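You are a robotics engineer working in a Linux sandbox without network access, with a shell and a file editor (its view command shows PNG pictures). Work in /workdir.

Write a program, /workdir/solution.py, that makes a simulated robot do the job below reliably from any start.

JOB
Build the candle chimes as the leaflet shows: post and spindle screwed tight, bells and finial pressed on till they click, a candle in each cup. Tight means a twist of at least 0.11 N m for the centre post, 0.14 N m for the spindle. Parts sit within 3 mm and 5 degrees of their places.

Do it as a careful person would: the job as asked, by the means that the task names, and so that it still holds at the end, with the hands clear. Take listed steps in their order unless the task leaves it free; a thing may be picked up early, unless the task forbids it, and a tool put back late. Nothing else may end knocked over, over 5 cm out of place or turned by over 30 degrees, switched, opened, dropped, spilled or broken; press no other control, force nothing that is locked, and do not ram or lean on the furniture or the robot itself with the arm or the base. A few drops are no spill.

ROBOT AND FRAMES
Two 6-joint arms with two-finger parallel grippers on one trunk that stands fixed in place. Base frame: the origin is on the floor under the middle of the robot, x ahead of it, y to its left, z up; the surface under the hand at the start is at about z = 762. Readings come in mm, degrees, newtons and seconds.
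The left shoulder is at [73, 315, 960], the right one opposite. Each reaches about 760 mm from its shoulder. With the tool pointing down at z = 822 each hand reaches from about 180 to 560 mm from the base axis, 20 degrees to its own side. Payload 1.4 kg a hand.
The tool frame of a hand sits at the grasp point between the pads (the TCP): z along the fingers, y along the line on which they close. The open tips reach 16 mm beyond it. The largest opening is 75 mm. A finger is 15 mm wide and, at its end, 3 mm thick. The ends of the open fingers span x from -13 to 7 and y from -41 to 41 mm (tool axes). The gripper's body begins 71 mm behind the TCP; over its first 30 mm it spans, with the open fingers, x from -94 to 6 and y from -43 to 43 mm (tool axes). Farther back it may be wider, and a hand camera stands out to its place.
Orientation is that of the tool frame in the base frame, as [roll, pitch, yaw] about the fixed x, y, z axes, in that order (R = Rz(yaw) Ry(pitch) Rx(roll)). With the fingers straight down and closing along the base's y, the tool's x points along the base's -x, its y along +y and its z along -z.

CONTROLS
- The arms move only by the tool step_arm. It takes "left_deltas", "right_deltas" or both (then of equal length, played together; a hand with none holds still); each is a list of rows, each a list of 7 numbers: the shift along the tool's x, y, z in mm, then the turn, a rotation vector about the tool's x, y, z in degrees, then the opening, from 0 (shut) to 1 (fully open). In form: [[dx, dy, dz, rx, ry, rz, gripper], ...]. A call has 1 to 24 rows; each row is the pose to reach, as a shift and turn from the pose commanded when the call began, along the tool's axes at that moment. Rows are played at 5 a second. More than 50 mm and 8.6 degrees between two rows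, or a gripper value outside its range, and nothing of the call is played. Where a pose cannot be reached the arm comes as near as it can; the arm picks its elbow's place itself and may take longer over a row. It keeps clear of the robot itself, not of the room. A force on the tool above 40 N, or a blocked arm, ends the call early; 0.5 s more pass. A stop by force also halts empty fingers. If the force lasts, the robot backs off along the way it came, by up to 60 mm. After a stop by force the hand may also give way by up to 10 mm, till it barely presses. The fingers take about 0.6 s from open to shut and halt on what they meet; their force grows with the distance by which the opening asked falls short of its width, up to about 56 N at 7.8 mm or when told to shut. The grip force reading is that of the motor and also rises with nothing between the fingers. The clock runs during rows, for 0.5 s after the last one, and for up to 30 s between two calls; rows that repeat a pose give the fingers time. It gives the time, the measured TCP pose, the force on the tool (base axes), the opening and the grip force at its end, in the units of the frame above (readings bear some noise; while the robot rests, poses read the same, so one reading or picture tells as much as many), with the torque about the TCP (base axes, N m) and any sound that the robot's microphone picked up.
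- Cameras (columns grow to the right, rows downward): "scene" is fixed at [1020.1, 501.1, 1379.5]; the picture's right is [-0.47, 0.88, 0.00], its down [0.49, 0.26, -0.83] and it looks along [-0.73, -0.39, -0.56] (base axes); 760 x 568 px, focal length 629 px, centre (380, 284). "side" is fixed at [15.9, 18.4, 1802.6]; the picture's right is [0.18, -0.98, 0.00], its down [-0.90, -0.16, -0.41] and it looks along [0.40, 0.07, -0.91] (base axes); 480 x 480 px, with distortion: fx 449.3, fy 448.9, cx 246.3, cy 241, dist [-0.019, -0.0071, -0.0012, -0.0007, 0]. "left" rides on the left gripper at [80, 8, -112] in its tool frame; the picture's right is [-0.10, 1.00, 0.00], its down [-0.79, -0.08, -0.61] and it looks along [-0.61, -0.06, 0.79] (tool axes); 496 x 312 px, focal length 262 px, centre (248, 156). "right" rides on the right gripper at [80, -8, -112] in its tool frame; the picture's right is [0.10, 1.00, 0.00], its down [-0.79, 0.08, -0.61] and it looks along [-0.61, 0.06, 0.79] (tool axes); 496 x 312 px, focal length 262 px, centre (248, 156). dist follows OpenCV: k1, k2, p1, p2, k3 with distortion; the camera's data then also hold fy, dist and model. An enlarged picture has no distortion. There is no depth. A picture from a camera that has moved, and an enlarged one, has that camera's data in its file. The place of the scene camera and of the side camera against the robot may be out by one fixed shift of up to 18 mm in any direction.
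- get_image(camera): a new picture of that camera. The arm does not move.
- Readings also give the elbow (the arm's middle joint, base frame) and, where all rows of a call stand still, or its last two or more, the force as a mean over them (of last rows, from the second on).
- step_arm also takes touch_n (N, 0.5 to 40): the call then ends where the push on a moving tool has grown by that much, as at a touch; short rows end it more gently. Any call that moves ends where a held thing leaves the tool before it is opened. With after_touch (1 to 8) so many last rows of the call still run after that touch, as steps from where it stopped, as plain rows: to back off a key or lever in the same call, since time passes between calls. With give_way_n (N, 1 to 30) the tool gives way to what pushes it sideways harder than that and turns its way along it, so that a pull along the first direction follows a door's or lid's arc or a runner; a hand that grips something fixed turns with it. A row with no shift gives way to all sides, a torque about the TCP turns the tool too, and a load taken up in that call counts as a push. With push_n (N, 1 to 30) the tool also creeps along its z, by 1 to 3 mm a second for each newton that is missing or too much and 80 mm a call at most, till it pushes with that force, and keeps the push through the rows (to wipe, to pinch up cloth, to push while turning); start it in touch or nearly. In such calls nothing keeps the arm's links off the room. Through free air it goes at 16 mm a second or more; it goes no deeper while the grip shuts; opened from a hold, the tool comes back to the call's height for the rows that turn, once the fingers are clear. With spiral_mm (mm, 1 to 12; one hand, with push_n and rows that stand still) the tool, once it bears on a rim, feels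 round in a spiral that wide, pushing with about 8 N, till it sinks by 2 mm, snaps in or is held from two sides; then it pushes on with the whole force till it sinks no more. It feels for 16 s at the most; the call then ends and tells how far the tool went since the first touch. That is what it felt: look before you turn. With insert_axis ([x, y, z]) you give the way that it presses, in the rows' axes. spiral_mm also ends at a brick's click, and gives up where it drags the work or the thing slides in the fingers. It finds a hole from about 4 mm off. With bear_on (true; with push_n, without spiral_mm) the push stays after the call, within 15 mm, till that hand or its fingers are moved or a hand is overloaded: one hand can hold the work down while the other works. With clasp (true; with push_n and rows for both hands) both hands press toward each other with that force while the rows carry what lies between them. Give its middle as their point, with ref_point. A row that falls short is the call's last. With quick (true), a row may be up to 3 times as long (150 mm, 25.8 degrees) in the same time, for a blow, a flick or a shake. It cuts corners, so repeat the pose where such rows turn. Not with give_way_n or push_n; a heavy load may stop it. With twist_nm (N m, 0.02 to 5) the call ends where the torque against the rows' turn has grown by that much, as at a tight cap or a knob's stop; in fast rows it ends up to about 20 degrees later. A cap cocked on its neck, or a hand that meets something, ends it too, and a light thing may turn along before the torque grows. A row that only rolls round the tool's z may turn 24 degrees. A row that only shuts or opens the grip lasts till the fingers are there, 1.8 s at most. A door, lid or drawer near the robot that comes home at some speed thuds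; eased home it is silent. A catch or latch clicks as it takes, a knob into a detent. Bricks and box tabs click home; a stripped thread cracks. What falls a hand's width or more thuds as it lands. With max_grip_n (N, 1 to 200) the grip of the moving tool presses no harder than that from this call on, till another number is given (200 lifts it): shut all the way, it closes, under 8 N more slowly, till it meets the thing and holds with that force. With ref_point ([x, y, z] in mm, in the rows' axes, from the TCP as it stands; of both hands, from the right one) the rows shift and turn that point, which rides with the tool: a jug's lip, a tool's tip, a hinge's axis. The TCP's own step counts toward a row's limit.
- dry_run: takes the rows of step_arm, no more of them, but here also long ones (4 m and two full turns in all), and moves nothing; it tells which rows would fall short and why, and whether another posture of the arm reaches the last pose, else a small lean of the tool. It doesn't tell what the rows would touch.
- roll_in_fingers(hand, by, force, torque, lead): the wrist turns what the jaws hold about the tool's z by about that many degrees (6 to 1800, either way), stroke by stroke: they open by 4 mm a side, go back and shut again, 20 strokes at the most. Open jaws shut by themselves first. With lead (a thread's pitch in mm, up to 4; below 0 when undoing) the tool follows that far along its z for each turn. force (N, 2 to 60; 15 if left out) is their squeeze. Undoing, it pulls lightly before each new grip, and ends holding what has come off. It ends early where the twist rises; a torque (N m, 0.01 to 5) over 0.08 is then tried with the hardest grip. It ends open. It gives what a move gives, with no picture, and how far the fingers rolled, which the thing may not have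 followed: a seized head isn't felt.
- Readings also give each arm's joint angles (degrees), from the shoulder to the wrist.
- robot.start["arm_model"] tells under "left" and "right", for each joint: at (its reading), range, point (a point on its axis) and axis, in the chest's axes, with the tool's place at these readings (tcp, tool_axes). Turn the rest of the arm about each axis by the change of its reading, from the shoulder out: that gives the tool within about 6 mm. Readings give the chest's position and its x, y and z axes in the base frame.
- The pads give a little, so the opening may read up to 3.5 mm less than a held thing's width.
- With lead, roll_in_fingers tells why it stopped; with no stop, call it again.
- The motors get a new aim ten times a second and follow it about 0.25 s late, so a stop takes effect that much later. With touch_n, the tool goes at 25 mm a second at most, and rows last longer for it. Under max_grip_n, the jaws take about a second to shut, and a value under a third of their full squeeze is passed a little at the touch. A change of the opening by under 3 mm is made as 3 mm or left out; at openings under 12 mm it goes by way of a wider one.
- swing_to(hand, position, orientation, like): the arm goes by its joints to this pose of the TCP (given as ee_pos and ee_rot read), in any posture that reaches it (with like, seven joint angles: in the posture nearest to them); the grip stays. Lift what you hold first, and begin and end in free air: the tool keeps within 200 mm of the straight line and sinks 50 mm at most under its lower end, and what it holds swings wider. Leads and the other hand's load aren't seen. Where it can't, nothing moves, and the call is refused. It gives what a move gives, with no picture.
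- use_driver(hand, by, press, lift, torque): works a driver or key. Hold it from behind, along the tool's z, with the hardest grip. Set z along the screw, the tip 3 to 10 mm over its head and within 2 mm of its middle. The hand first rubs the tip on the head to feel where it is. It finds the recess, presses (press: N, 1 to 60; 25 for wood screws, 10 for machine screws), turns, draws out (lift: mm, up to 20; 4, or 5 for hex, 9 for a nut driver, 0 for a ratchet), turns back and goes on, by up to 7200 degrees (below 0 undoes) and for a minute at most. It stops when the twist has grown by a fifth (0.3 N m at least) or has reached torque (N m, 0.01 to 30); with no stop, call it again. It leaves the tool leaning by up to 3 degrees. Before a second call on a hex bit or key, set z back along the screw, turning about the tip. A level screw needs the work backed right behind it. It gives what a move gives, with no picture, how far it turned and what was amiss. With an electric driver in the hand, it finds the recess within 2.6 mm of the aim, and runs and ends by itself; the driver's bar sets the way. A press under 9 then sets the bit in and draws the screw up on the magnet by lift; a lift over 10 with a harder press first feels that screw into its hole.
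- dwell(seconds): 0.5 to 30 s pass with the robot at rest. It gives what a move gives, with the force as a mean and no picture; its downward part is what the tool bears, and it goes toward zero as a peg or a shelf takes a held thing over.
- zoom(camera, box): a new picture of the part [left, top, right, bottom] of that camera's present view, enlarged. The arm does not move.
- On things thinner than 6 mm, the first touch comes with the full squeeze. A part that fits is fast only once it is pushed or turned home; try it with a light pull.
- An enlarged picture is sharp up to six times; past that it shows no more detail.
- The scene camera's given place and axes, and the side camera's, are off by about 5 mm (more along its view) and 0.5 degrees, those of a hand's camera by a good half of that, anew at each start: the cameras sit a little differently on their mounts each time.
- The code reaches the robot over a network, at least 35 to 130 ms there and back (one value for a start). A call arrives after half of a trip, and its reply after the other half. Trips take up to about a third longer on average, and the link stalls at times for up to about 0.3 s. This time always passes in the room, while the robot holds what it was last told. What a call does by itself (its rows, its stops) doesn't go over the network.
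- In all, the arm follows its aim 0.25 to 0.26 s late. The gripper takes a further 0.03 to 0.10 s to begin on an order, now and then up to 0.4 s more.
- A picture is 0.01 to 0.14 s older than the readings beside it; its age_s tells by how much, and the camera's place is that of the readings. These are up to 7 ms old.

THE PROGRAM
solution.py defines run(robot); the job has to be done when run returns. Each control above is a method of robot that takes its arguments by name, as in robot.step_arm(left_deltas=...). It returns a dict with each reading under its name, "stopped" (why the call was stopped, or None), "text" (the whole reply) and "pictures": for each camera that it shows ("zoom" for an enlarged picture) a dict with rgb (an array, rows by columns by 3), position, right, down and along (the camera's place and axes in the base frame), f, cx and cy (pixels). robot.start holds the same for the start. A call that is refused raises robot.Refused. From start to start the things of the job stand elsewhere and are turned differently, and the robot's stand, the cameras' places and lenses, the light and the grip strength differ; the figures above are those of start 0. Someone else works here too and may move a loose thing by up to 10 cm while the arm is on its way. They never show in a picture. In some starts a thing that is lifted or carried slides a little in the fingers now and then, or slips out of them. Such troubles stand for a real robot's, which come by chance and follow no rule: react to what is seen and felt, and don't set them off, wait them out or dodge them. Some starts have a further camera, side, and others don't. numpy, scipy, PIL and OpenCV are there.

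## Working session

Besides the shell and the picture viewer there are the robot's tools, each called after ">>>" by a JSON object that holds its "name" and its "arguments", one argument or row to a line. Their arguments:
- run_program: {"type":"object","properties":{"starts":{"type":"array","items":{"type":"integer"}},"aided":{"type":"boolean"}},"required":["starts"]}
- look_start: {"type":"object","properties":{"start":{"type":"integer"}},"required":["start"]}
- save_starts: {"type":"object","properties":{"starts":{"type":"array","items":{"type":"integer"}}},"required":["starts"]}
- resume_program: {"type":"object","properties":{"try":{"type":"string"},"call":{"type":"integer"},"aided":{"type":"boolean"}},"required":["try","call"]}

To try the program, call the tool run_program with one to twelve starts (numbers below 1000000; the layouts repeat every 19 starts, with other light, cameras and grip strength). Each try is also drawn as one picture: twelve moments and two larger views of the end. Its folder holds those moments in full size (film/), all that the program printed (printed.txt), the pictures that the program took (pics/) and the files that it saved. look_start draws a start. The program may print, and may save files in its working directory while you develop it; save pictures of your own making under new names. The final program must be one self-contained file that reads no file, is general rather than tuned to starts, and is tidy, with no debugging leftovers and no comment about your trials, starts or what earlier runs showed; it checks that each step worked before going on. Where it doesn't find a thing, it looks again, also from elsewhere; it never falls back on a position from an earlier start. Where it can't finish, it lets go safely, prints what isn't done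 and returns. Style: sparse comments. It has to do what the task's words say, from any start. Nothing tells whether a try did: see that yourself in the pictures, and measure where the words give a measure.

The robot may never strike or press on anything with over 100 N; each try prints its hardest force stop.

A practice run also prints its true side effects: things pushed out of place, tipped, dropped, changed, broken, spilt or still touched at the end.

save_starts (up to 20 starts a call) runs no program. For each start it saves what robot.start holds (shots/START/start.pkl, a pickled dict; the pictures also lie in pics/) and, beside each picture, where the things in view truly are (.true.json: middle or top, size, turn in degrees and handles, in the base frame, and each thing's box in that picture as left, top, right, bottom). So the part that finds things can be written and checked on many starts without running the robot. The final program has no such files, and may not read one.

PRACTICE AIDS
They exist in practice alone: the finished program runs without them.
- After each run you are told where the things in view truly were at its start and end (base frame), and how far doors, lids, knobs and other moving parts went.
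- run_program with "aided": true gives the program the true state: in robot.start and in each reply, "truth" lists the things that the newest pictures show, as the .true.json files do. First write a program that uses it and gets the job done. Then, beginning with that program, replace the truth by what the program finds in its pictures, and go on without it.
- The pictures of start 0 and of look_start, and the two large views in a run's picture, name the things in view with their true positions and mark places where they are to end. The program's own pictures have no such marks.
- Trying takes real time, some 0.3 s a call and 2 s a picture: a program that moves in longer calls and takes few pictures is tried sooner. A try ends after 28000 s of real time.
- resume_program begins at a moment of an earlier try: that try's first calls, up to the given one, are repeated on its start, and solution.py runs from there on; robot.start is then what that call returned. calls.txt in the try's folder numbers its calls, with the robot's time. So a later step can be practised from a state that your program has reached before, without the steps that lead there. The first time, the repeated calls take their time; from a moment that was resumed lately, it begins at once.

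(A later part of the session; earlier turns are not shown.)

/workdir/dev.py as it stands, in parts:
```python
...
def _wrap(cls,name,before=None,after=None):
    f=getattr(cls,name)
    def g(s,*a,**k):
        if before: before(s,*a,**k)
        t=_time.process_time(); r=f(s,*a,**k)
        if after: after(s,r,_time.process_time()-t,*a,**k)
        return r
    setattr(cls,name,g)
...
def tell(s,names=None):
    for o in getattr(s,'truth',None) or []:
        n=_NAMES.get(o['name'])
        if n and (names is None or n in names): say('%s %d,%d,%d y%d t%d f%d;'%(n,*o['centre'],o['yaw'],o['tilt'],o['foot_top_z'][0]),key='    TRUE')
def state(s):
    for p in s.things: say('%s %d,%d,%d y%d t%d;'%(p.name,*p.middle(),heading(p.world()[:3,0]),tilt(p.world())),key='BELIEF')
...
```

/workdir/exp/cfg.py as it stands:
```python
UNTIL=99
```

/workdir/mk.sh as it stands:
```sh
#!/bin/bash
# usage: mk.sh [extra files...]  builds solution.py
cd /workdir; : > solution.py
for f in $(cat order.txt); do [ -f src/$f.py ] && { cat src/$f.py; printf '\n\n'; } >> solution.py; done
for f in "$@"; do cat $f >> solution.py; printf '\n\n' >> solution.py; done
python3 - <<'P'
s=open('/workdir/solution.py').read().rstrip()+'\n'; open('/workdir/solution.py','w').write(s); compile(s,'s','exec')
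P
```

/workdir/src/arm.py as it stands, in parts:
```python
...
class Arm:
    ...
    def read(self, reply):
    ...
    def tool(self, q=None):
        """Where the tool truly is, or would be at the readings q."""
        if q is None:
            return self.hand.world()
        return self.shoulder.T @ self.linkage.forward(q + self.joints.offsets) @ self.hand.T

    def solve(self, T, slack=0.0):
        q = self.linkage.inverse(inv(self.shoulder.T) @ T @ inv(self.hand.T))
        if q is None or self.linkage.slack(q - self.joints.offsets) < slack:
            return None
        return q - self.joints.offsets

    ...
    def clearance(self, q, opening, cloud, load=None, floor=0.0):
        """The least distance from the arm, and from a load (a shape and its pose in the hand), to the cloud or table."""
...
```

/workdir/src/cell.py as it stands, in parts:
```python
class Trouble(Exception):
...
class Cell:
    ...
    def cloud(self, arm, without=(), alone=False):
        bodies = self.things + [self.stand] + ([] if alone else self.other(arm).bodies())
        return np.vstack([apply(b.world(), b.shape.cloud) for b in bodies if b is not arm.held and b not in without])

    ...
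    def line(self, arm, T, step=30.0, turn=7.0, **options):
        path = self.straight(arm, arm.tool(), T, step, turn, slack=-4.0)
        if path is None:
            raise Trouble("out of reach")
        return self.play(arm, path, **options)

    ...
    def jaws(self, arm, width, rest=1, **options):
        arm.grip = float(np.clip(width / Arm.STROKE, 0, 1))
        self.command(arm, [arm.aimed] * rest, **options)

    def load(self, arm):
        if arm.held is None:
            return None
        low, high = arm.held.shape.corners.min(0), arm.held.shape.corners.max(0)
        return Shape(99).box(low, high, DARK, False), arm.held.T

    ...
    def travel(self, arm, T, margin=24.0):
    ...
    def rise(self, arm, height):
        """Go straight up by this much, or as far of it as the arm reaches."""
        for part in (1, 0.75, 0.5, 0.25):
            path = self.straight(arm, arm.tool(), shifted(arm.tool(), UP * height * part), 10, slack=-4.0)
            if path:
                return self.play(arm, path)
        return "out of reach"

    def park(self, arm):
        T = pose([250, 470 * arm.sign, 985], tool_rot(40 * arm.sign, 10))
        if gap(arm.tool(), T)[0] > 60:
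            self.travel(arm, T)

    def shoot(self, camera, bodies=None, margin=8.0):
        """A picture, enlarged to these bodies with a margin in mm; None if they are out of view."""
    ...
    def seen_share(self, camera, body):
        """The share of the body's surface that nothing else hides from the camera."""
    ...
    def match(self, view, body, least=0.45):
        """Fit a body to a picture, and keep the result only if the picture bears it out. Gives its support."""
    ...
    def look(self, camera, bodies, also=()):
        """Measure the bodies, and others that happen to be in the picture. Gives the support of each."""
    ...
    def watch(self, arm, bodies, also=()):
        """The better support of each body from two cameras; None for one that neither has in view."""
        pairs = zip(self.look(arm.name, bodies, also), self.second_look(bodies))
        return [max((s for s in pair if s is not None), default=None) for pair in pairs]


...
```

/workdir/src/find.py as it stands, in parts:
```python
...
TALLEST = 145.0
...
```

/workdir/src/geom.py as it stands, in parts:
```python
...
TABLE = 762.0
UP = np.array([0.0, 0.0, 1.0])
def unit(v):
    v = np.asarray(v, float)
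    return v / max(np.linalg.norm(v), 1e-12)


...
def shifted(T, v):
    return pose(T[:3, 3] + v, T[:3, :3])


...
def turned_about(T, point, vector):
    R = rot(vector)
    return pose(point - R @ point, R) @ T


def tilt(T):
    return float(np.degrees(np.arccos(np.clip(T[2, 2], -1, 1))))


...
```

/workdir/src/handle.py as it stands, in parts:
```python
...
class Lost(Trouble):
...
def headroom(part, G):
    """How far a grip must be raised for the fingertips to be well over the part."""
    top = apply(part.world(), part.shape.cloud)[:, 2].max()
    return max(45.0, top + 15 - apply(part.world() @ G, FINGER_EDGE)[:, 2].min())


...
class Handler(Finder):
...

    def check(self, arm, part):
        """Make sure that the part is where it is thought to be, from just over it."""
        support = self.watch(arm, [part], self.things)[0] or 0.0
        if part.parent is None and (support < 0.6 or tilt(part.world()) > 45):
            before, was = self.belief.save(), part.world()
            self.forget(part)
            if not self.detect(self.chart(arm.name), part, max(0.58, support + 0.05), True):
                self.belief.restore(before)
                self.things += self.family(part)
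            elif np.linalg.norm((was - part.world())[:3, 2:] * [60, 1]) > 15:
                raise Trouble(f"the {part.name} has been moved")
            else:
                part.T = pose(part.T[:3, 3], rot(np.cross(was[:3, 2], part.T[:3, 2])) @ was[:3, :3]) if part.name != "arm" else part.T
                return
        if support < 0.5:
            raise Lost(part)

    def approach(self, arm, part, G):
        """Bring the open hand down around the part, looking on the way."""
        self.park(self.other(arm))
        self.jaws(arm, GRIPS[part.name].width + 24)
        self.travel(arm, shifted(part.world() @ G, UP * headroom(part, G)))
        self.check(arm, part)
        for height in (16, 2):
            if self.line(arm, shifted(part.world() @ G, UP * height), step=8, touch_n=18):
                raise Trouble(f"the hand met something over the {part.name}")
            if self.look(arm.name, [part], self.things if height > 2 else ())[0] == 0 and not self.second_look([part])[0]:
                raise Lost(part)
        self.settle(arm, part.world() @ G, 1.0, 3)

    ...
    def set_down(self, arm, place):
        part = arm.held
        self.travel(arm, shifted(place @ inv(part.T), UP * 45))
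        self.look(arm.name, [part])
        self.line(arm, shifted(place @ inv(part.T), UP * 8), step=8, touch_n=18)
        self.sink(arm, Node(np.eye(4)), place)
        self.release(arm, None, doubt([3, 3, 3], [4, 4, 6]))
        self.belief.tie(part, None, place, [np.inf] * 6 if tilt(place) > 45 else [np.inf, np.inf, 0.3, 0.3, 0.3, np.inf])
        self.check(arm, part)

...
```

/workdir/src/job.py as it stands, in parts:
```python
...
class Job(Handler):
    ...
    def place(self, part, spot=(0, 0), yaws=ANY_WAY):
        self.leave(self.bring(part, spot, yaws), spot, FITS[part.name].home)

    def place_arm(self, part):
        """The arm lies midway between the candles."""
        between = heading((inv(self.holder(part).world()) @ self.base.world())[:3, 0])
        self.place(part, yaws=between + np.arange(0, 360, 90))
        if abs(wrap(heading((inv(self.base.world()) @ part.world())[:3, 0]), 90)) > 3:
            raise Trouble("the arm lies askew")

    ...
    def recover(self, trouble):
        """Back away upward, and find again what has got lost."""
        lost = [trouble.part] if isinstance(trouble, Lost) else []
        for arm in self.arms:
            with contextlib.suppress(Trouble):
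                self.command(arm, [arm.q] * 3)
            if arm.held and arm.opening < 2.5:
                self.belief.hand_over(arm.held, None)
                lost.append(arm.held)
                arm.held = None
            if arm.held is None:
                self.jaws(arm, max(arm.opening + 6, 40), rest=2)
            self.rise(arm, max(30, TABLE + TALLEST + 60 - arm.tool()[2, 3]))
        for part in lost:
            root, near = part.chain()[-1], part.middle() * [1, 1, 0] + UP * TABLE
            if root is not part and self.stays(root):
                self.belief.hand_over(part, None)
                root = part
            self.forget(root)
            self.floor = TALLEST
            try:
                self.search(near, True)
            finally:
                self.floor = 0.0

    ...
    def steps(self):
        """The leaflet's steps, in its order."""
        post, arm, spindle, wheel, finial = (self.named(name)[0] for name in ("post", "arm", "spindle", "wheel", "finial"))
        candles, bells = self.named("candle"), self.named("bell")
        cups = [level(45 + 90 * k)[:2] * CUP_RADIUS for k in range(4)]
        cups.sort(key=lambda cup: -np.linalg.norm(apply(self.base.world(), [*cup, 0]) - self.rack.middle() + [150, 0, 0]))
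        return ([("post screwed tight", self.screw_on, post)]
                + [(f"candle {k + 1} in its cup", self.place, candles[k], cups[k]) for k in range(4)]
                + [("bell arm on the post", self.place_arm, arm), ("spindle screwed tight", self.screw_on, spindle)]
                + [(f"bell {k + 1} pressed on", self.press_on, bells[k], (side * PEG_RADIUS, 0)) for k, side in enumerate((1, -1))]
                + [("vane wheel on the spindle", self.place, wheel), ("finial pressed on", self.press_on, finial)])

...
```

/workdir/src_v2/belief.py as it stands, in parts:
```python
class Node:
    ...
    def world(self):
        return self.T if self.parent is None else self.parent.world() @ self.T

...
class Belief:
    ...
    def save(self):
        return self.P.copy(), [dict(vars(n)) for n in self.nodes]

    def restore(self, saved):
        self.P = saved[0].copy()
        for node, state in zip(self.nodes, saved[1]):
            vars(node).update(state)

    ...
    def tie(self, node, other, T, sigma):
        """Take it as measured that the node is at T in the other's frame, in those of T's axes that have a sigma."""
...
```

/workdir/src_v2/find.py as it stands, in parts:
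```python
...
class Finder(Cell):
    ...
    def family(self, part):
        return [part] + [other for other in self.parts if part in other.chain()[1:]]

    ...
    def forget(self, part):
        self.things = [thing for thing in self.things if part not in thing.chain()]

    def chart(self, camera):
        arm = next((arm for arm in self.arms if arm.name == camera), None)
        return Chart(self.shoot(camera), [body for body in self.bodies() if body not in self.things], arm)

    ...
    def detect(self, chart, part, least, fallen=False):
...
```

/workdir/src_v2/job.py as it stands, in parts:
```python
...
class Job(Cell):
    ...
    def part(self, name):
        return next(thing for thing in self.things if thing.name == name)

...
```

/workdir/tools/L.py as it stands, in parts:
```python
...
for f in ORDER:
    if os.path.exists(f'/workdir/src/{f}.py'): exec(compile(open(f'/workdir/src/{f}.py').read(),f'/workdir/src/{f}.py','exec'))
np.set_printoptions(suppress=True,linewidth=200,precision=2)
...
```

```bash
cd /workdir && python3 - <<'EOF'
import re
def sub(f,a,b,n=1):
    s=open(f'src/{f}.py').read(); assert s.count(a)>=1,(f,a); open(f'src/{f}.py','w').write(s.replace(a,b,n))
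sub('cell','''    def park(self, arm):''','''    def over(self, arm, T, height):
        """The pose raised by this height, and leaning away from the shoulder if the arm needs that to reach it."""
        above = shifted(T, UP * height)
        axis = unit(np.cross(T[:3, 3] - arm.mount[:3, 3], UP))
        leaning = [turned_about(above, above[:3, 3], axis * np.radians(lean)) for lean in range(0, 30, 4)]
        return next((P for P in leaning if arm.solve(P, 3) is not None), above)

    def back_off(self, arm):
        """Go up till the hand is clear of everything."""
        for _ in range(4):
            if arm.clearance(arm.q, arm.opening, self.cloud(arm), self.load(arm)) > 28:
                break
            self.line(arm, self.over(arm, arm.tool(), 28), step=10)

    def park(self, arm):''')
s=open('src/handle.py').read()
a=s.index('    def check(self, arm, part):'); b=s.index('    def approach(')
s=s[:a]+'''    def check(self, arm, part):
        """Make sure that the part is where it is thought to be, from just over it."""
        support = self.watch(arm, [part], self.things)[0] or 0.0
        if part.parent is None and (support < 0.6 or tilt(part.world()) > 45):
            before = self.belief.save()
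            self.forget(part)
            if self.detect(self.chart(arm.name), part, max(0.58, support + 0.08), True):
                raise Trouble(f"the {part.name} lies otherwise")
            self.belief.restore(before)
            self.things += self.family(part)
        if support < 0.5:
            raise Lost(part)
        self.review(part)

    def review(self, but=None):
        """See that nothing else that stands loose on the table has been moved."""
        loose = [thing for thing in self.things if thing.parent is None and thing not in (self.leaflet, but)]
        view = self.shoot(self.fixed[0])
        for thing in loose:
            if self.seen_share(self.fixed[0], thing) > 0.8 and not self.match(view, thing, 0.4):
                if not any(self.look(camera, [thing])[0] for camera in self.fixed):
                    raise Lost(thing)

'''+s[b:]
open('src/handle.py','w').write(s)
sub('handle','self.travel(arm, shifted(part.world() @ G, UP * headroom(part, G)))','self.travel(arm, self.over(arm, part.world() @ G, headroom(part, G)))')
sub('handle','''        self.belief.tie(part, None, place, [np.inf] * 6 if tilt(place) > 45 else [np.inf, np.inf, 0.3, 0.3, 0.3, np.inf])
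''','''        if tilt(place) < 45:
            self.belief.tie(part, None, place, [np.inf, np.inf, 0.3, 0.3, 0.3, np.inf])
''')
sub('job','''    def place_arm(self, part):''','''    def place_candle(self, part, cup):
        """A candle that has sunk against the side of its cup is set in anew."""
        for _ in range(3):
            self.place(part, cup)
            if tilt(part.world()) < 3:
                break

    def place_arm(self, part):''')
sub('job','self.place, candles[k], cups[k])','self.place_candle, candles[k], cups[k])')
sub('job','''            if arm.held is None:
                self.jaws(arm, max(arm.opening + 6, 40), rest=2)
            self.rise(arm, max(30, TABLE + TALLEST + 60 - arm.tool()[2, 3]))
''','''            if arm.held is None and arm.opening < 36:
                self.jaws(arm, 36, rest=2)
            self.back_off(arm)
''')
sub('job','''                self.jaws(arm, max(arm.opening + 6, 40), rest=2)
                self.rise(arm, 30)
''','''                self.jaws(arm, max(arm.opening, 36), rest=2)
                self.back_off(arm)
''')
EOF
cat >> dev.py <<'EOF'
_wrap(Job,'verify',after=lambda s,r,t,a,p,spot,z: tell(s,[p.name]))
_wrap(Job,'recover',after=lambda s,r,t,e: (tell(s),state(s)))
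EOF
./mk.sh dev.py exp/cfg.py; (while true; do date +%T; free -m | sed -n 2p; ps aux --sort=-%cpu | sed -n 2,4p | cut -c1-150; sleep 120; done > /tmp/mon.txt 2>&1 &)
```

```text
(no output)
```

>>> {"name": "run_program", "arguments": {
  "starts": [1,2,3,4,5,6,7,8,9,10,11,12],
  "aided": true
}}

```text
start 1: the program ran to its end; ended at 1536 s after 932 calls; force stops 0; side effects: none; picture: runs/017_start1/film.png
truly, at the start (base frame, mm): chime base middle [400.0, 21.0, 779.0], turned -92.0 degrees; chime candle middle [501.0, 319.0, 818.0], turned -92.0 degrees; chime candle middle [499.0, 274.0, 818.0], turned -92.0 degrees; chime candle middle [497.0, 229.0, 818.0], turned -92.0 degrees; chime candle middle [496.0, 184.0, 818.0], turned -92.0 degrees; bell arm middle [357.0, -153.0, 775.0], turned -18.0 degrees; vane wheel middle [446.0, -345.0, 806.0], turned -31.0 degrees; centre post middle [493.0, -93.0, 830.0], turned -87.0 degrees; spindle middle [227.0, -21.0, 773.0], turned 29.0 degrees; bell middle [219.0, 76.0, 777.0], turned 162.0 degrees; bell middle [413.0, 172.0, 777.0], turned 134.0 degrees; flame finial middle [545.0, 387.0, 771.0], turned 54.0 degrees; candle rack middle [498.0, 252.0, 775.0], turned -92.0 degrees; flapjack middle [523.0, 694.0, 779.0], turned -170.0 degrees; leaflet middle [679.0, 35.0, 895.0], turned -86.0 degrees
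truly, at the end (base frame, mm): chime base middle [400.0, 21.0, 779.0], turned -93.0 degrees; chime candle middle [364.0, 62.0, 822.0], turned -143.0 degrees; chime candle middle [441.0, 58.0, 822.0], turned -84.0 degrees; chime candle middle [357.0, -18.0, 822.0], turned 157.0 degrees; chime candle middle [438.0, -21.0, 822.0], turned -123.0 degrees; bell arm middle [401.0, 21.0, 912.0], turned -2.0 degrees; vane wheel middle [400.0, 21.0, 963.0], turned 16.0 degrees; centre post middle [400.0, 21.0, 853.0], turned -75.0 degrees; spindle middle [400.0, 21.0, 951.0], turned -143.0 degrees; bell middle [343.0, 24.0, 921.0], turned 136.0 degrees; bell middle [459.0, 19.0, 921.0], turned 128.0 degrees; flame finial middle [401.0, 20.0, 1018.0], turned 153.0 degrees; travel candle middle [20.0, -620.0, 758.0], turned -168.0 degrees; candle rack middle [494.0, 252.0, 775.0], turned -92.0 degrees; tea light box middle [30.0, -720.0, 757.0], turned 178.0 degrees

start 2: the program did not end by itself; ended at 39 s after 23 calls; force stops 0; side effects: none; picture: runs/017_start2/film.png
truly, at the start (base frame, mm): chime base middle [311.0, 26.0, 779.0], turned -85.0 degrees; chime candle middle [291.0, 319.0, 818.0], turned -87.0 degrees; chime candle middle [293.0, 274.0, 818.0], turned -87.0 degrees; chime candle middle [295.0, 229.0, 818.0], turned -87.0 degrees; chime candle middle [297.0, 184.0, 818.0], turned -87.0 degrees; bell arm middle [202.0, -203.0, 775.0], turned -83.0 degrees; vane wheel middle [384.0, -224.0, 806.0], turned 112.0 degrees; centre post middle [336.0, -90.0, 830.0], turned -105.0 degrees; spindle middle [463.0, -3.0, 773.0], turned -142.0 degrees; bell middle [361.0, 393.0, 777.0], turned -21.0 degrees; bell middle [486.0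, 495.0, 777.0], turned -176.0 degrees; flame finial middle [272.0, 396.0, 771.0], turned 22.0 degrees; candle rack middle [294.0, 251.0, 775.0], turned -87.0 degrees; leaflet middle [620.0, 14.0, 895.0], turned -85.0 degrees
truly, at the end (base frame, mm): chime base middle [311.0, 26.0, 779.0], turned -85.0 degrees; chime candle middle [291.0, 319.0, 818.0], turned -87.0 degrees; chime candle middle [293.0, 274.0, 818.0], turned -87.0 degrees; chime candle middle [295.0, 229.0, 818.0], turned -87.0 degrees; chime candle middle [297.0, 184.0, 818.0], turned -87.0 degrees; bell arm middle [202.0, -203.0, 775.0], turned -83.0 degrees; vane wheel middle [384.0, -224.0, 806.0], turned 112.0 degrees; centre post middle [336.0, -90.0, 830.0], turned -105.0 degrees; spindle middle [463.0, -3.0, 773.0], turned -142.0 degrees; bell middle [361.0, 393.0, 777.0], turned -21.0 degrees; bell middle [486.0, 495.0, 777.0], turned -176.0 degrees; flame finial middle [272.0, 396.0, 771.0], turned 22.0 degrees; candle rack middle [294.0, 251.0, 775.0], turned -87.0 degrees; flapjack middle [473.0, 794.0, 779.0], turned -171.0 degrees

start 3: the program ran to its end; ended at 743 s after 427 calls; force stops 0; side effects: none; picture: runs/017_start3/film.png
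truly, at the start (base frame, mm): chime base middle [348.0, 30.0, 779.0], turned -79.0 degrees; chime candle middle [375.0, 436.0, 818.0], turned -87.0 degrees; chime candle middle [378.0, 391.0, 818.0], turned -87.0 degrees; chime candle middle [380.0, 346.0, 818.0], turned -87.0 degrees; chime candle middle [383.0, 301.0, 818.0], turned -87.0 degrees; bell arm middle [198.0, -165.0, 775.0], turned -104.0 degrees; vane wheel middle [316.0, -227.0, 806.0], turned -100.0 degrees; centre post middle [345.0, -113.0, 830.0], turned -64.0 degrees; spindle middle [340.0, 198.0, 773.0], turned 75.0 degrees; bell middle [558.0, 354.0, 777.0], turned -163.0 degrees; bell middle [290.0, 421.0, 777.0], turned 144.0 degrees; flame finial middle [246.0, 209.0, 771.0], turned -2.0 degrees; candle rack middle [379.0, 369.0, 775.0], turned -87.0 degrees; leaflet middle [607.0, 50.0, 895.0], turned -77.0 degrees; flapjack middle [473.0, 794.0, 779.0], turned -171.0 degrees
truly, at the end (base frame, mm): chime base middle [348.0, 30.0, 779.0], turned -79.0 degrees; chime candle middle [303.0, 62.0, 822.0], turned -152.0 degrees; chime candle middle [380.0, 76.0, 822.0], turned -69.0 degrees; chime candle middle [317.0, -16.0, 822.0], turned 151.0 degrees; chime candle middle [394.0, -1.0, 822.0], turned -130.0 degrees; bell arm middle [198.0, -165.0, 775.0], turned -104.0 degrees; vane wheel middle [316.0, -227.0, 806.0], turned -100.0 degrees; centre post middle [348.0, 30.0, 853.0], turned -56.0 degrees; spindle middle [340.0, 198.0, 773.0], turned 75.0 degrees; bell middle [558.0, 354.0, 777.0], turned -163.0 degrees; bell middle [290.0, 421.0, 777.0], turned 144.0 degrees; flame finial middle [246.0, 209.0, 771.0], turned -2.0 degrees; candle rack middle [379.0, 369.0, 775.0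], turned -86.0 degrees; travel candle middle [-30.0, -520.0, 758.0], turned -168.0 degrees; tea light box middle [-20.0, -620.0, 757.0], turned 178.0 degrees
stopped no way to take the arm

start 4: the program ran to its end; ended at 1435 s after 878 calls; force stops 0; side effects: none; picture: runs/017_start4/film.png
truly, at the start (base frame, mm): chime base middle [303.0, 36.0, 779.0], turned -99.0 degrees; chime candle middle [453.0, 273.0, 818.0], turned -90.0 degrees; chime candle middle [453.0, 228.0, 818.0], turned -90.0 degrees; chime candle middle [453.0, 183.0, 818.0], turned -90.0 degrees; chime candle middle [453.0, 138.0, 818.0], turned -90.0 degrees; bell arm middle [268.0, -178.0, 775.0], turned 147.0 degrees; vane wheel middle [273.0, -310.0, 806.0], turned -86.0 degrees; centre post middle [490.0, -121.0, 830.0], turned -93.0 degrees; spindle middle [458.0, -40.0, 773.0], turned 125.0 degrees; bell middle [363.0, 233.0, 777.0], turned -156.0 degrees; bell middle [482.0, 64.0, 777.0], turned -26.0 degrees; flame finial middle [239.0, 181.0, 771.0], turned 54.0 degrees; leaflet middle [646.0, -168.0, 895.0], turned -83.0 degrees; candle rack middle [453.0, 206.0, 775.0], turned -90.0 degrees
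truly, at the end (base frame, mm): chime base middle [303.0, 36.0, 779.0], turned -99.0 degrees; chime candle middle [270.0, 80.0, 822.0], turned 160.0 degrees; chime candle middle [347.0, 69.0, 822.0], turned -39.0 degrees; chime candle middle [255.0, 2.0, 822.0], turned -121.0 degrees; chime candle middle [336.0, -9.0, 822.0], turned -120.0 degrees; bell arm middle [303.0, 36.0, 912.0], turned -100.0 degrees; vane wheel middle [303.0, 36.0, 963.0], turned -59.0 degrees; centre post middle [303.0, 36.0, 853.0], turned -50.0 degrees; spindle middle [303.0, 36.0, 951.0], turned -148.0 degrees; bell middle [313.0, 93.0, 921.0], turned 165.0 degrees; bell middle [293.0, -21.0, 921.0], turned -63.0 degrees; flame finial middle [303.0, 35.0, 1018.0], turned 142.0 degrees; travel candle middle [20.0, -620.0, 758.0], turned -168.0 degrees; candle rack middle [452.0, 206.0, 775.0], turned -90.0 degrees; tea light box middle [30.0, -720.0, 757.0], turned 178.0 degrees; votive box middle [-85.0, -620.0, 761.0], turned 176.0 degrees

start 5: the program ran to its end; ended at 1369 s after 841 calls; force stops 0; side effects: none; picture: runs/017_start5/film.png
truly, at the start (base frame, mm): chime base middle [403.0, 50.0, 779.0], turned 25.0 degrees; chime candle middle [479.0, 355.0, 818.0], turned -89.0 degrees; chime candle middle [480.0, 310.0, 818.0], turned -89.0 degrees; chime candle middle [481.0, 265.0, 818.0], turned -89.0 degrees; chime candle middle [482.0, 220.0, 818.0], turned -89.0 degrees; bell arm middle [382.0, -106.0, 775.0], turned -17.0 degrees; vane wheel middle [401.0, -260.0, 806.0], turned -66.0 degrees; centre post middle [522.0, -109.0, 830.0], turned -97.0 degrees; spindle middle [567.0, -155.0, 773.0], turned 154.0 degrees; bell middle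 [393.0, 235.0, 777.0], turned 107.0 degrees; bell middle [374.0, 465.0, 777.0], turned 50.0 degrees; flame finial middle [595.0, 325.0, 771.0], turned 84.0 degrees; travel candle middle [70.0, -570.0, 758.0], turned -168.0 degrees; candle rack middle [480.0, 287.0, 775.0], turned -89.0 degrees; tea light box middle [80.0, -670.0, 757.0], turned 178.0 degrees; votive box middle [-35.0, -570.0, 761.0], turned 176.0 degrees
truly, at the end (base frame, mm): chime base middle [403.0, 50.0, 779.0], turned 24.0 degrees; chime candle middle [423.0, 102.0, 822.0], turned -57.0 degrees; chime candle middle [351.0, 70.0, 822.0], turned -116.0 degrees; chime candle middle [457.0, 29.0, 822.0], turned -118.0 degrees; chime candle middle [383.0, -1.0, 822.0], turned -176.0 degrees; bell arm middle [403.0, 50.0, 912.0], turned -66.0 degrees; vane wheel middle [403.0, 50.0, 963.0], turned -42.0 degrees; centre post middle [403.0, 50.0, 853.0], turned -69.0 degrees; spindle middle [403.0, 50.0, 951.0], turned 166.0 degrees; bell middle [379.0, 103.0, 921.0], turned 83.0 degrees; bell middle [426.0, -3.0, 921.0], turned -20.0 degrees; flame finial middle [595.0, 325.0, 771.0], turned 84.0 degrees; travel candle middle [70.0, -570.0, 758.0], turned -168.0 degrees; tea light box middle [80.0, -670.0, 757.0], turned 178.0 degrees; candle rack middle [478.0, 287.0, 775.0], turned -89.0 degrees; votive box middle [-35.0, -570.0, 761.0], turned 176.0 degrees
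stopped no way to take the finial

start 6: the program ran to its end; ended at 1482 s after 929 calls; force stops 0; side effects: none; picture: runs/017_start6/film.png
truly, at the start (base frame, mm): chime base middle [362.0, 102.0, 779.0], turned -32.0 degrees; chime candle middle [488.0, 429.0, 818.0], turned -74.0 degrees; chime candle middle [501.0, 386.0, 818.0], turned -74.0 degrees; chime candle middle [514.0, 342.0, 818.0], turned -74.0 degrees; chime candle middle [526.0, 299.0, 818.0], turned -74.0 degrees; bell arm middle [310.0, -207.0, 775.0], turned -85.0 degrees; vane wheel middle [446.0, -169.0, 806.0], turned -82.0 degrees; centre post middle [418.0, -45.0, 830.0], turned -114.0 degrees; spindle middle [281.0, -82.0, 773.0], turned -9.0 degrees; bell middle [286.0, 350.0, 777.0], turned -62.0 degrees; bell middle [349.0, 395.0, 777.0], turned -99.0 degrees; flame finial middle [339.0, 269.0, 771.0], turned 139.0 degrees; candle rack middle [507.0, 364.0, 775.0], turned -74.0 degrees; leaflet middle [696.0, 115.0, 895.0], turned -85.0 degrees
truly, at the end (base frame, mm): chime base middle [361.0, 103.0, 779.0], turned -32.0 degrees; chime candle middle [349.0, 156.0, 822.0], turned -123.0 degrees; chime candle middle [415.0, 116.0, 822.0], turned -82.0 degrees; chime candle middle [308.0, 90.0, 822.0], turned -121.0 degrees; chime candle middle [374.0, 46.0, 822.0], turned -144.0 degrees; bell arm middle [361.0, 102.0, 912.0], turned -32.0 degrees; vane wheel middle [360.0, 103.0, 963.0], turned -73.0 degrees; centre post middle [361.0, 103.0, 853.0], turned -95.0 degrees; spindle middle [361.0, 103.0, 951.0], turned -175.0 degrees; bell middle [411.0, 71.0, 921.0], turned -112.0 degrees; bell middle [312.0, 133.0, 921.0], turned -151.0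 degrees; flame finial middle [364.0, 103.0, 1017.0], turned 131.0 degrees; travel candle middle [20.0, -520.0, 758.0], turned -168.0 degrees; tea light box middle [30.0, -620.0, 757.0], turned 178.0 degrees; candle rack middle [504.0, 363.0, 775.0], turned -73.0 degrees; votive box middle [-85.0, -520.0, 761.0], turned 176.0 degrees

start 7: the program ran to its end; ended at 1341 s after 1209 calls; force stops 0; side effects: none; picture: runs/017_start7/film.png
truly, at the start (base frame, mm): chime base middle [383.0, -45.0, 779.0], turned -5.0 degrees; chime candle middle [577.0, 272.0, 818.0], turned -91.0 degrees; chime candle middle [576.0, 227.0, 818.0], turned -91.0 degrees; chime candle middle [575.0, 182.0, 818.0], turned -91.0 degrees; chime candle middle [575.0, 137.0, 818.0], turned -91.0 degrees; bell arm middle [546.0, -56.0, 775.0], turned -110.0 degrees; vane wheel middle [461.0, -310.0, 806.0], turned -136.0 degrees; centre post middle [500.0, -190.0, 830.0], turned -93.0 degrees; spindle middle [333.0, -175.0, 773.0], turned -52.0 degrees; bell middle [451.0, 284.0, 777.0], turned 46.0 degrees; bell middle [387.0, 134.0, 777.0], turned 99.0 degrees; flame finial middle [391.0, 305.0, 771.0], turned 49.0 degrees; leaflet middle [730.0, -131.0, 895.0], turned -84.0 degrees; flapjack middle [573.0, 694.0, 779.0], turned -170.0 degrees
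truly, at the end (base frame, mm): chime base middle [381.0, -48.0, 779.0], turned -5.0 degrees; chime candle middle [577.0, 272.0, 818.0], turned -91.0 degrees; chime candle middle [576.0, 227.0, 818.0], turned -91.0 degrees; chime candle middle [575.0, 182.0, 818.0], turned -91.0 degrees; chime candle middle [575.0, 137.0, 818.0], turned -91.0 degrees; bell arm middle [546.0, -56.0, 775.0], turned -110.0 degrees; vane wheel middle [461.0, -310.0, 806.0], turned -136.0 degrees; centre post middle [424.0, -60.0, 782.0], turned -80.0 degrees; spindle middle [333.0, -175.0, 773.0], turned -52.0 degrees; bell middle [451.0, 284.0, 777.0], turned 46.0 degrees; bell middle [387.0, 134.0, 777.0], turned 99.0 degrees; flame finial middle [391.0, 305.0, 771.0], turned 49.0 degrees; travel candle middle [70.0, -620.0, 758.0], turned -168.0 degrees; tea light box middle [80.0, -720.0, 757.0], turned 178.0 degrees; votive box middle [-35.0, -620.0, 761.0], turned 176.0 degrees; flapjack middle [573.0, 694.0, 779.0], turned -170.0 degrees
stopped no way to take the post

start 8: the program ran to its end; ended at 1600 s after 972 calls; force stops 0; side effects: none; picture: runs/017_start8/film.png
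truly, at the start (base frame, mm): chime base middle [414.0, 86.0, 779.0], turned 144.0 degrees; chime candle middle [461.0, 418.0, 818.0], turned -76.0 degrees; chime candle middle [472.0, 374.0, 818.0], turned -76.0 degrees; chime candle middle [483.0, 331.0, 818.0], turned -76.0 degrees; chime candle middle [494.0, 287.0, 818.0], turned -76.0 degrees; bell arm middle [287.0, -198.0, 775.0], turned 67.0 degrees; vane wheel middle [463.0, -157.0, 806.0], turned -167.0 degrees; centre post middle [308.0, -66.0, 830.0], turned -105.0 degrees; spindle middle [248.0, -1.0, 773.0], turned -127.0 degrees; bell middle [351.0, 501.0, 777.0], turned -30.0 degrees; bell middle [363.0, 233.0, 777.0], turned -151.0 degrees; flame finial middle [245.0, 478.0, 771.0], turned -137.0 degrees; candle rack middle [478.0, 353.0, 775.0], turned -76.0 degrees; leaflet middle [657.0, 82.0, 895.0], turned -89.0 degrees
truly, at the end (base frame, mm): chime base middle [414.0, 86.0, 779.0], turned 143.0 degrees; chime candle middle [406.0, 144.0, 822.0], turned -125.0 degrees; chime candle middle [359.0, 78.0, 822.0], turned -147.0 degrees; chime candle middle [469.0, 94.0, 822.0], turned -87.0 degrees; chime candle middle [422.0, 31.0, 822.0], turned -143.0 degrees; bell arm middle [414.0, 86.0, 912.0], turned 143.0 degrees; vane wheel middle [413.0, 87.0, 963.0], turned -141.0 degrees; centre post middle [414.0, 86.0, 853.0], turned -61.0 degrees; spindle middle [414.0, 86.0, 951.0], turned 113.0 degrees; bell middle [368.0, 121.0, 921.0], turned -88.0 degrees; bell middle [461.0, 51.0, 921.0], turned -169.0 degrees; flame finial middle [414.0, 84.0, 1017.0], turned 119.0 degrees; candle rack middle [475.0, 352.0, 775.0], turned -76.0 degrees; tea light box middle [30.0, -620.0, 757.0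], turned 178.0 degrees; votive box middle [-85.0, -520.0, 761.0], turned 176.0 degrees; matchbox middle [-85.0, -620.0, 749.0], turned -174.0 degrees

start 9: the program ran to its end; ended at 819 s after 498 calls; force stops 0; side effects: none; picture: runs/017_start9/film.png
truly, at the start (base frame, mm): chime base middle [392.0, -30.0, 779.0], turned -99.0 degrees; chime candle middle [509.0, 389.0, 818.0], turned -66.0 degrees; chime candle middle [528.0, 347.0, 818.0], turned -66.0 degrees; chime candle middle [546.0, 306.0, 818.0], turned -66.0 degrees; chime candle middle [564.0, 265.0, 818.0], turned -66.0 degrees; bell arm middle [335.0, -175.0, 775.0], turned -9.0 degrees; vane wheel middle [454.0, -296.0, 806.0], turned 175.0 degrees; centre post middle [546.0, -92.0, 830.0], turned -97.0 degrees; spindle middle [533.0, 21.0, 773.0], turned -103.0 degrees; bell middle [400.0, 160.0, 777.0], turned 112.0 degrees; bell middle [403.0, 225.0, 777.0], turned -118.0 degrees; flame finial middle [293.0, 402.0, 771.0], turned 110.0 degrees; tea light box middle [80.0, -670.0, 757.0], turned 178.0 degrees; candle rack middle [537.0, 327.0, 775.0], turned -66.0 degrees; votive box middle [-35.0, -570.0, 761.0], turned 176.0 degrees; matchbox middle [-35.0, -670.0, 749.0], turned -174.0 degrees
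truly, at the end (base frame, mm): chime base middle [392.0, -30.0, 779.0], turned -99.0 degrees; chime candle middle [360.0, 14.0, 822.0], turned -129.0 degrees; chime candle middle [437.0, 1.0, 822.0], turned -70.0 degrees; chime candle middle [346.0, -64.0, 822.0], turned -109.0 degrees; chime candle middle [425.0, -76.0, 822.0], turned -145.0 degrees; bell arm middle [392.0, -31.0, 912.0], turned 81.0 degrees; vane wheel middle [454.0, -296.0, 806.0], turned 175.0 degrees; centre post middle [392.0, -30.0, 853.0], turned -81.0 degrees; spindle middle [533.0, 21.0, 773.0], turned -103.0 degrees; bell middle [400.0, 160.0, 777.0], turned 112.0 degrees; bell middle [403.0, 225.0, 777.0], turned -118.0 degrees; flame finial middle [293.0, 402.0, 771.0], turned 110.0 degrees; tea light box middle [80.0, -670.0, 757.0], turned 178.0 degrees; votive box middle [-35.0, -570.0, 761.0], turned 176.0 degrees; candle rack middle [533.0, 326.0, 775.0], turned -66.0 degrees; matchbox middle [-35.0, -670.0, 749.0], turned -174.0 degrees
stopped no way to take the spindle

start 10: the program did not end by itself; ended at 43 s after 26 calls; force stops 0; side effects: none; picture: runs/017_start10/film.png
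truly, at the start (base frame, mm): chime base middle [434.0, 12.0, 779.0], turned 19.0 degrees; chime candle middle [423.0, 290.0, 818.0], turned -88.0 degrees; chime candle middle [425.0, 245.0, 818.0], turned -88.0 degrees; chime candle middle [427.0, 200.0, 818.0], turned -88.0 degrees; chime candle middle [428.0, 155.0, 818.0], turned -88.0 degrees; bell arm middle [323.0, -198.0, 775.0], turned -4.0 degrees; vane wheel middle [307.0, -314.0, 806.0], turned -70.0 degrees; centre post middle [424.0, -171.0, 830.0], turned -127.0 degrees; spindle middle [236.0, -98.0, 773.0], turned -73.0 degrees; bell middle [320.0, 193.0, 777.0], turned 92.0 degrees; bell middle [212.0, 130.0, 777.0], turned 55.0 degrees; flame finial middle [574.0, 193.0, 771.0], turned 141.0 degrees; candle rack middle [426.0, 223.0, 775.0], turned -88.0 degrees; leaflet middle [696.0, -108.0, 895.0], turned -84.0 degrees
truly, at the end (base frame, mm): chime base middle [434.0, 12.0, 779.0], turned 19.0 degrees; chime candle middle [423.0, 290.0, 818.0], turned -88.0 degrees; chime candle middle [425.0, 245.0, 818.0], turned -88.0 degrees; chime candle middle [427.0, 200.0, 818.0], turned -88.0 degrees; chime candle middle [428.0, 155.0, 818.0], turned -88.0 degrees; bell arm middle [323.0, -198.0, 775.0], turned -4.0 degrees; vane wheel middle [307.0, -314.0, 806.0], turned -70.0 degrees; centre post middle [424.0, -171.0, 830.0], turned -127.0 degrees; spindle middle [236.0, -98.0, 773.0], turned -73.0 degrees; bell middle [320.0, 193.0, 777.0], turned 92.0 degrees; bell middle [212.0, 130.0, 777.0], turned 55.0 degrees; flame finial middle [574.0, 193.0, 771.0], turned 141.0 degrees; candle rack middle [426.0, 223.0, 775.0], turned -88.0 degrees; tea light box middle [30.0, -720.0, 757.0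], turned 178.0 degrees; flapjack middle [523.0, 694.0, 779.0], turned -171.0 degrees; flapjack middle [556.0, 700.0, 779.0], turned -171.0 degrees

start 11: the program ran to its end; ended at 722 s after 504 calls; force stops 0; side effects: none; picture: runs/017_start11/film.png
truly, at the start (base frame, mm): chime base middle [303.0, 69.0, 779.0], turned 87.0 degrees; chime candle middle [380.0, 358.0, 818.0], turned -90.0 degrees; chime candle middle [380.0, 313.0, 818.0], turned -90.0 degrees; chime candle middle [380.0, 268.0, 818.0], turned -90.0 degrees; chime candle middle [380.0, 223.0, 818.0], turned -90.0 degrees; bell arm middle [202.0, -241.0, 775.0], turned -100.0 degrees; vane wheel middle [335.0, -252.0, 806.0], turned 162.0 degrees; centre post middle [269.0, -97.0, 830.0], turned -62.0 degrees; spindle middle [176.0, -49.0, 773.0], turned -147.0 degrees; bell middle [232.0, 199.0, 777.0], turned -149.0 degrees; bell middle [219.0, 347.0, 777.0], turned -105.0 degrees; flame finial middle [453.0, 270.0, 771.0], turned 84.0 degrees; candle rack middle [380.0, 290.0, 775.0], turned -90.0 degrees; leaflet middle [585.0, -163.0, 895.0], turned -73.0 degrees
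truly, at the end (base frame, mm): chime base middle [303.0, 69.0, 779.0], turned 86.0 degrees; chime candle middle [267.0, 111.0, 822.0], turned -33.0 degrees; chime candle middle [346.0, 106.0, 822.0], turned -74.0 degrees; chime candle middle [261.0, 33.0, 822.0], turned -173.0 degrees; chime candle middle [339.0, 27.0, 822.0], turned -133.0 degrees; bell arm middle [202.0, -241.0, 775.0], turned -100.0 degrees; vane wheel middle [335.0, -252.0, 806.0], turned 162.0 degrees; centre post middle [303.0, 69.0, 853.0], turned -59.0 degrees; spindle middle [176.0, -49.0, 773.0], turned -147.0 degrees; bell middle [232.0, 199.0, 777.0], turned -149.0 degrees; bell middle [219.0, 347.0, 777.0], turned -105.0 degrees; flame finial middle [453.0, 270.0, 771.0], turned 84.0 degrees; candle rack middle [379.0, 290.0, 775.0], turned -90.0 degrees; travel candle middle [-30.0, -570.0, 758.0], turned -168.0 degrees; tea light box middle [-20.0, -670.0, 757.0], turned 178.0 degrees; flapjack middle [473.0, 744.0, 779.0], turned -170.0 degrees
stopped no way to take the arm

start 12: the program ran to its end; ended at 1815 s after 1139 calls; force stops 0; side effects: none; picture: runs/017_start12/film.png
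truly, at the start (base frame, mm): chime base middle [415.0, -23.0, 779.0], turned 168.0 degrees; chime candle middle [448.0, 330.0, 818.0], turned -112.0 degrees; chime candle middle [430.0, 288.0, 818.0], turned -112.0 degrees; chime candle middle [413.0, 247.0, 818.0], turned -112.0 degrees; chime candle middle [396.0, 205.0, 818.0], turned -112.0 degrees; bell arm middle [295.0, -145.0, 775.0], turned -90.0 degrees; vane wheel middle [318.0, -309.0, 806.0], turned -8.0 degrees; centre post middle [520.0, -188.0, 830.0], turned -91.0 degrees; spindle middle [473.0, -301.0, 773.0], turned 60.0 degrees; bell middle [316.0, 157.0, 777.0], turned -70.0 degrees; bell middle [558.0, 181.0, 777.0], turned 99.0 degrees; flame finial middle [226.0, 365.0, 771.0], turned -52.0 degrees; candle rack middle [422.0, 268.0, 775.0], turned -112.0 degrees; flapjack middle [523.0, 694.0, 779.0], turned -171.0 degrees; flapjack middle [556.0, 700.0, 779.0], turned -171.0 degrees; leaflet middle [669.0, -126.0, 895.0], turned -86.0 degrees
truly, at the end (base frame, mm): chime base middle [413.0, -23.0, 779.0], turned 169.0 degrees; chime candle middle [381.0, 26.0, 822.0], turned -108.0 degrees; chime candle middle [459.0, 8.0, 822.0], turned -81.0 degrees; chime candle middle [367.0, -54.0, 822.0], turned 141.0 degrees; chime candle middle [445.0, -69.0, 822.0], turned -142.0 degrees; bell arm middle [413.0, -22.0, 912.0], turned -101.0 degrees; vane wheel middle [412.0, -23.0, 963.0], turned 24.0 degrees; centre post middle [413.0, -23.0, 853.0], turned -73.0 degrees; spindle middle [413.0, -23.0, 951.0], turned -152.0 degrees; bell middle [424.0, 35.0, 921.0], turned -90.0 degrees; bell middle [403.0, -79.0, 921.0], turned 77.0 degrees; flame finial middle [415.0, -22.0, 1017.0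], turned 137.0 degrees; candle rack middle [420.0, 268.0, 775.0], turned -112.0 degrees; travel candle middle [20.0, -620.0, 758.0], turned -168.0 degrees; flapjack middle [523.0, 694.0, 779.0], turned -171.0 degrees; flapjack middle [556.0, 700.0, 779.0], turned -171.0 degrees
```

```bash
cd /workdir; head -30 /tmp/mon.txt; pkill -f "sleep 120"; for s in 2 10; do tail -5 runs/017_start$s/log.txt | cut -c1-200; cat runs/017_start$s/printed.txt | tail -5; done; grep -E "^(TROUBLE|STOPPED|CRASH|END)" runs/017_start*/log.txt | cut -c9-220
```

```text
16:57:57
Mem:            3984         362        3426          13         420        3622
root         1  0.6  0.3  65596 13556 ?        S<Ll 13:28   1:27 /process_api --firecracker-init --addr 0.0.0.0:2024 --max-ws-buffer-size 32768 --bloc
root      4368  0.2  0.0      0     0 ?        I    16:04   0:09 [kdamond.0]
16:59:57
Mem:            3984         789        3051          13         368        3195
17:01:57
Mem:            3984        3686         356          13         131         298
17:04:25
Mem:            3984        3686         357          13         128         297
17:06:25
Mem:            3984        3333         700          13         151         651
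17:08:25
Mem:            3984        3143         870          13         189         840
 confirm wheel True [ 379.9 -226.7  806.5] 
 guess post 0.87 at [330.  -91.6 762. ] cpu0.1 
   @22 scene: post 84/2.2 post 85/2.2 post 81/2.2 
 confirm post True [331.8 -91.4 830.5] 
 guess arm 0.88 at [ 198.7 -204.7  762. ] cpu1.6 
   @25 scene: spin 65/0.5 spin 27/3.7 
 confirm spindle False  
   @26 scene: spin 24/6.5 spin 20/3.1 spin 28/2.7 
 confirm spindle False  
 confirm spindle False  
_start1/log.txt:END t1536 cpu138 
_start11/log.txt:TROUBLE Trouble('the hand met something over the arm') t666 #415 approach:1562 <grasp:1573 <lift:1585 <take:1601 <bring:1708 <place:1733 <place_arm:1745 <persist:1925 
_start11/log.txt:TROUBLE Trouble('no way to take the arm') t676 #434 take:1605 <bring:1708 <place:1733 <place_arm:1745 <persist:1925 
_start11/log.txt:TROUBLE Trouble('no way to take the arm') t686 #451 take:1605 <bring:1708 <place:1733 <place_arm:1745 <persist:1925 
_start11/log.txt:TROUBLE Trouble('no way to take the arm') t695 #468 take:1605 <bring:1708 <place:1733 <place_arm:1745 <persist:1925 
_start11/log.txt:TROUBLE Trouble('no way to take the arm') t704 #485 take:1605 <bring:1708 <place:1733 <place_arm:1745 <persist:1925 
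_start11/log.txt:STOPPED Trouble('no way to take the arm') Traceback (most recent call last):
_start11/log.txt:END t722 cpu79 
_start12/log.txt:TROUBLE Trouble("the candle doesn't sit right") t694 #404 verify:1729 <leave:1721 <place:1733 <place_candle:1738 <persist:1925 
_start12/log.txt:TROUBLE Trouble("the candle doesn't sit right") t804 #481 verify:1729 <leave:1721 <place:1733 <place_candle:1738 <persist:1925 
_start12/log.txt:TROUBLE Trouble("the candle doesn't sit right") t861 #524 verify:1729 <leave:1721 <place:1733 <place_candle:1738 <persist:1925 
_start12/log.txt:TROUBLE Trouble('the spindle has slipped out') t998 #627 command:867 <play:891 <rise:1000 <lift:1586 <take:1606 <bring:1708 <start_thread:1763 <screw_on:1877 <persist:1925 
_start12/log.txt:TROUBLE Trouble('the spindle has slipped out') t1029 #652 command:867 <play:891 <rise:1000 <lift:1586 <take:1606 <bring:1708 <start_thread:1763 <screw_on:1877 <persist:1925 
_start12/log.txt:TROUBLE Lost("the bell isn't where it was") t1480 #900 check:1542 <approach:1559 <grasp:1573 <lift:1585 <take:1606 <bring:1708 <press_on:1872 <persist:1925 
_start12/log.txt:END t1815 cpu166 
_start3/log.txt:TROUBLE Trouble('the hand met something over the arm') t705 #395 approach:1562 <grasp:1573 <lift:1585 <take:1606 <bring:1708 <place:1733 <place_arm:1745 <persist:1925 
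_start3/log.txt:TROUBLE Trouble('no way to take the arm') t721 #405 take:1605 <bring:1708 <place:1733 <place_arm:1745 <persist:1925 
_start3/log.txt:TROUBLE Trouble('no way to take the arm') t725 #410 take:1605 <bring:1708 <place:1733 <place_arm:1745 <persist:1925 
_start3/log.txt:TROUBLE Trouble('no way to take the arm') t729 #415 take:1605 <bring:1708 <place:1733 <place_arm:1745 <persist:1925 
_start3/log.txt:TROUBLE Trouble('no way to take the arm') t734 #420 take:1605 <bring:1708 <place:1733 <place_arm:1745 <persist:1925 
_start3/log.txt:STOPPED Trouble('no way to take the arm') Traceback (most recent call last):
_start3/log.txt:END t743 cpu81 
_start4/log.txt:TROUBLE Trouble('the arm lies otherwise') t624 #365 check:1538 <approach:1559 <grasp:1573 <lift:1585 <take:1606 <bring:1708 <place:1733 <place_arm:1745 <persist:1925 
_start4/log.txt:END t1435 cpu137 
_start5/log.txt:TROUBLE Trouble('the spindle lies otherwise') t734 #469 check:1538 <approach:1559 <grasp:1573 <lift:1585 <take:1606 <bring:1708 <start_thread:1763 <screw_on:1877 <persist:1925 
_start5/log.txt:TROUBLE Trouble('no way to take the finial') t1337 #825 take:1605 <bring:1708 <press_on:1872 <persist:1925 
_start5/log.txt:TROUBLE Trouble('no way to take the finial') t1347 #830 take:1605 <bring:1708 <press_on:1872 <persist:1925 
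_start5/log.txt:TROUBLE Trouble('no way to take the finial') t1351 #832 take:1605 <bring:1708 <press_on:1872 <persist:1925 
_start5/log.txt:TROUBLE Trouble('no way to take the finial') t1354 #834 take:1605 <bring:1708 <press_on:1872 <persist:1925 
_start5/log.txt:TROUBLE Trouble('no way to take the finial') t1358 #836 take:1605 <bring:1708 <press_on:1872 <persist:1925 
_start5/log.txt:STOPPED Trouble('no way to take the finial') Traceback (most recent call last):
_start5/log.txt:END t1369 cpu124 
_start6/log.txt:TROUBLE Trouble('the spindle lies otherwise') t687 #422 check:1538 <approach:1559 <grasp:1573 <lift:1585 <take:1606 <bring:1708 <start_thread:1763 <screw_on:1877 <persist:1925 
_start6/log.txt:END t1482 cpu131 
_start7/log.txt:TROUBLE Trouble('the post would not go on') t757 #540 enter:1699 <bring:1714 <start_thread:1763 <screw_on:1877 <persist:1925 
_start7/log.txt:TROUBLE Trouble('the post would not go on') t895 #714 enter:1699 <bring:1714 <start_thread:1763 <screw_on:1877 <persist:1925 
_start7/log.txt:TROUBLE Trouble('the post would not go on') t1071 #940 enter:1699 <bring:1714 <start_thread:1763 <screw_on:1877 <persist:1925 
_start7/log.txt:TROUBLE Lost("the post isn't where it was") t1236 #1140 verify:1726 <leave:1721 <start_thread:1771 <screw_on:1877 <persist:1925 
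_start7/log.txt:TROUBLE Trouble('no way to take the post') t1330 #1204 take:1605 <bring:1708 <start_thread:1763 <screw_on:1877 <persist:1925 
_start7/log.txt:STOPPED Trouble('no way to take the post') Traceback (most recent call last):
_start7/log.txt:END t1340 cpu210 
_start8/log.txt:TROUBLE Lost("the wheel isn't where it was") t1375 #814 check:1542 <approach:1559 <grasp:1573 <lift:1585 <take:1606 <bring:1708 <place:1733 <persist:1925 
_start8/log.txt:END t1600 cpu135 
_start9/log.txt:TROUBLE Trouble("the candle doesn't sit right") t465 #247 verify:1729 <leave:1721 <place:1733 <place_candle:1738 <persist:1925 
_start9/log.txt:TROUBLE Trouble('no way to take the spindle') t777 #474 take:1605 <bring:1708 <start_thread:1763 <screw_on:1877 <persist:1925 
_start9/log.txt:TROUBLE Trouble('no way to take the spindle') t787 #479 take:1605 <bring:1708 <start_thread:1763 <screw_on:1877 <persist:1925 
_start9/log.txt:TROUBLE Trouble('no way to take the spindle') t793 #483 take:1605 <bring:1708 <start_thread:1763 <screw_on:1877 <persist:1925 
_start9/log.txt:TROUBLE Trouble('no way to take the spindle') t799 #487 take:1605 <bring:1708 <start_thread:1763 <screw_on:1877 <persist:1925 
_start9/log.txt:TROUBLE Trouble('no way to take the spindle') t805 #491 take:1605 <bring:1708 <start_thread:1763 <screw_on:1877 <persist:1925 
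_start9/log.txt:STOPPED Trouble('no way to take the spindle') Traceback (most recent call last):
_start9/log.txt:END t820 cpu92 
```

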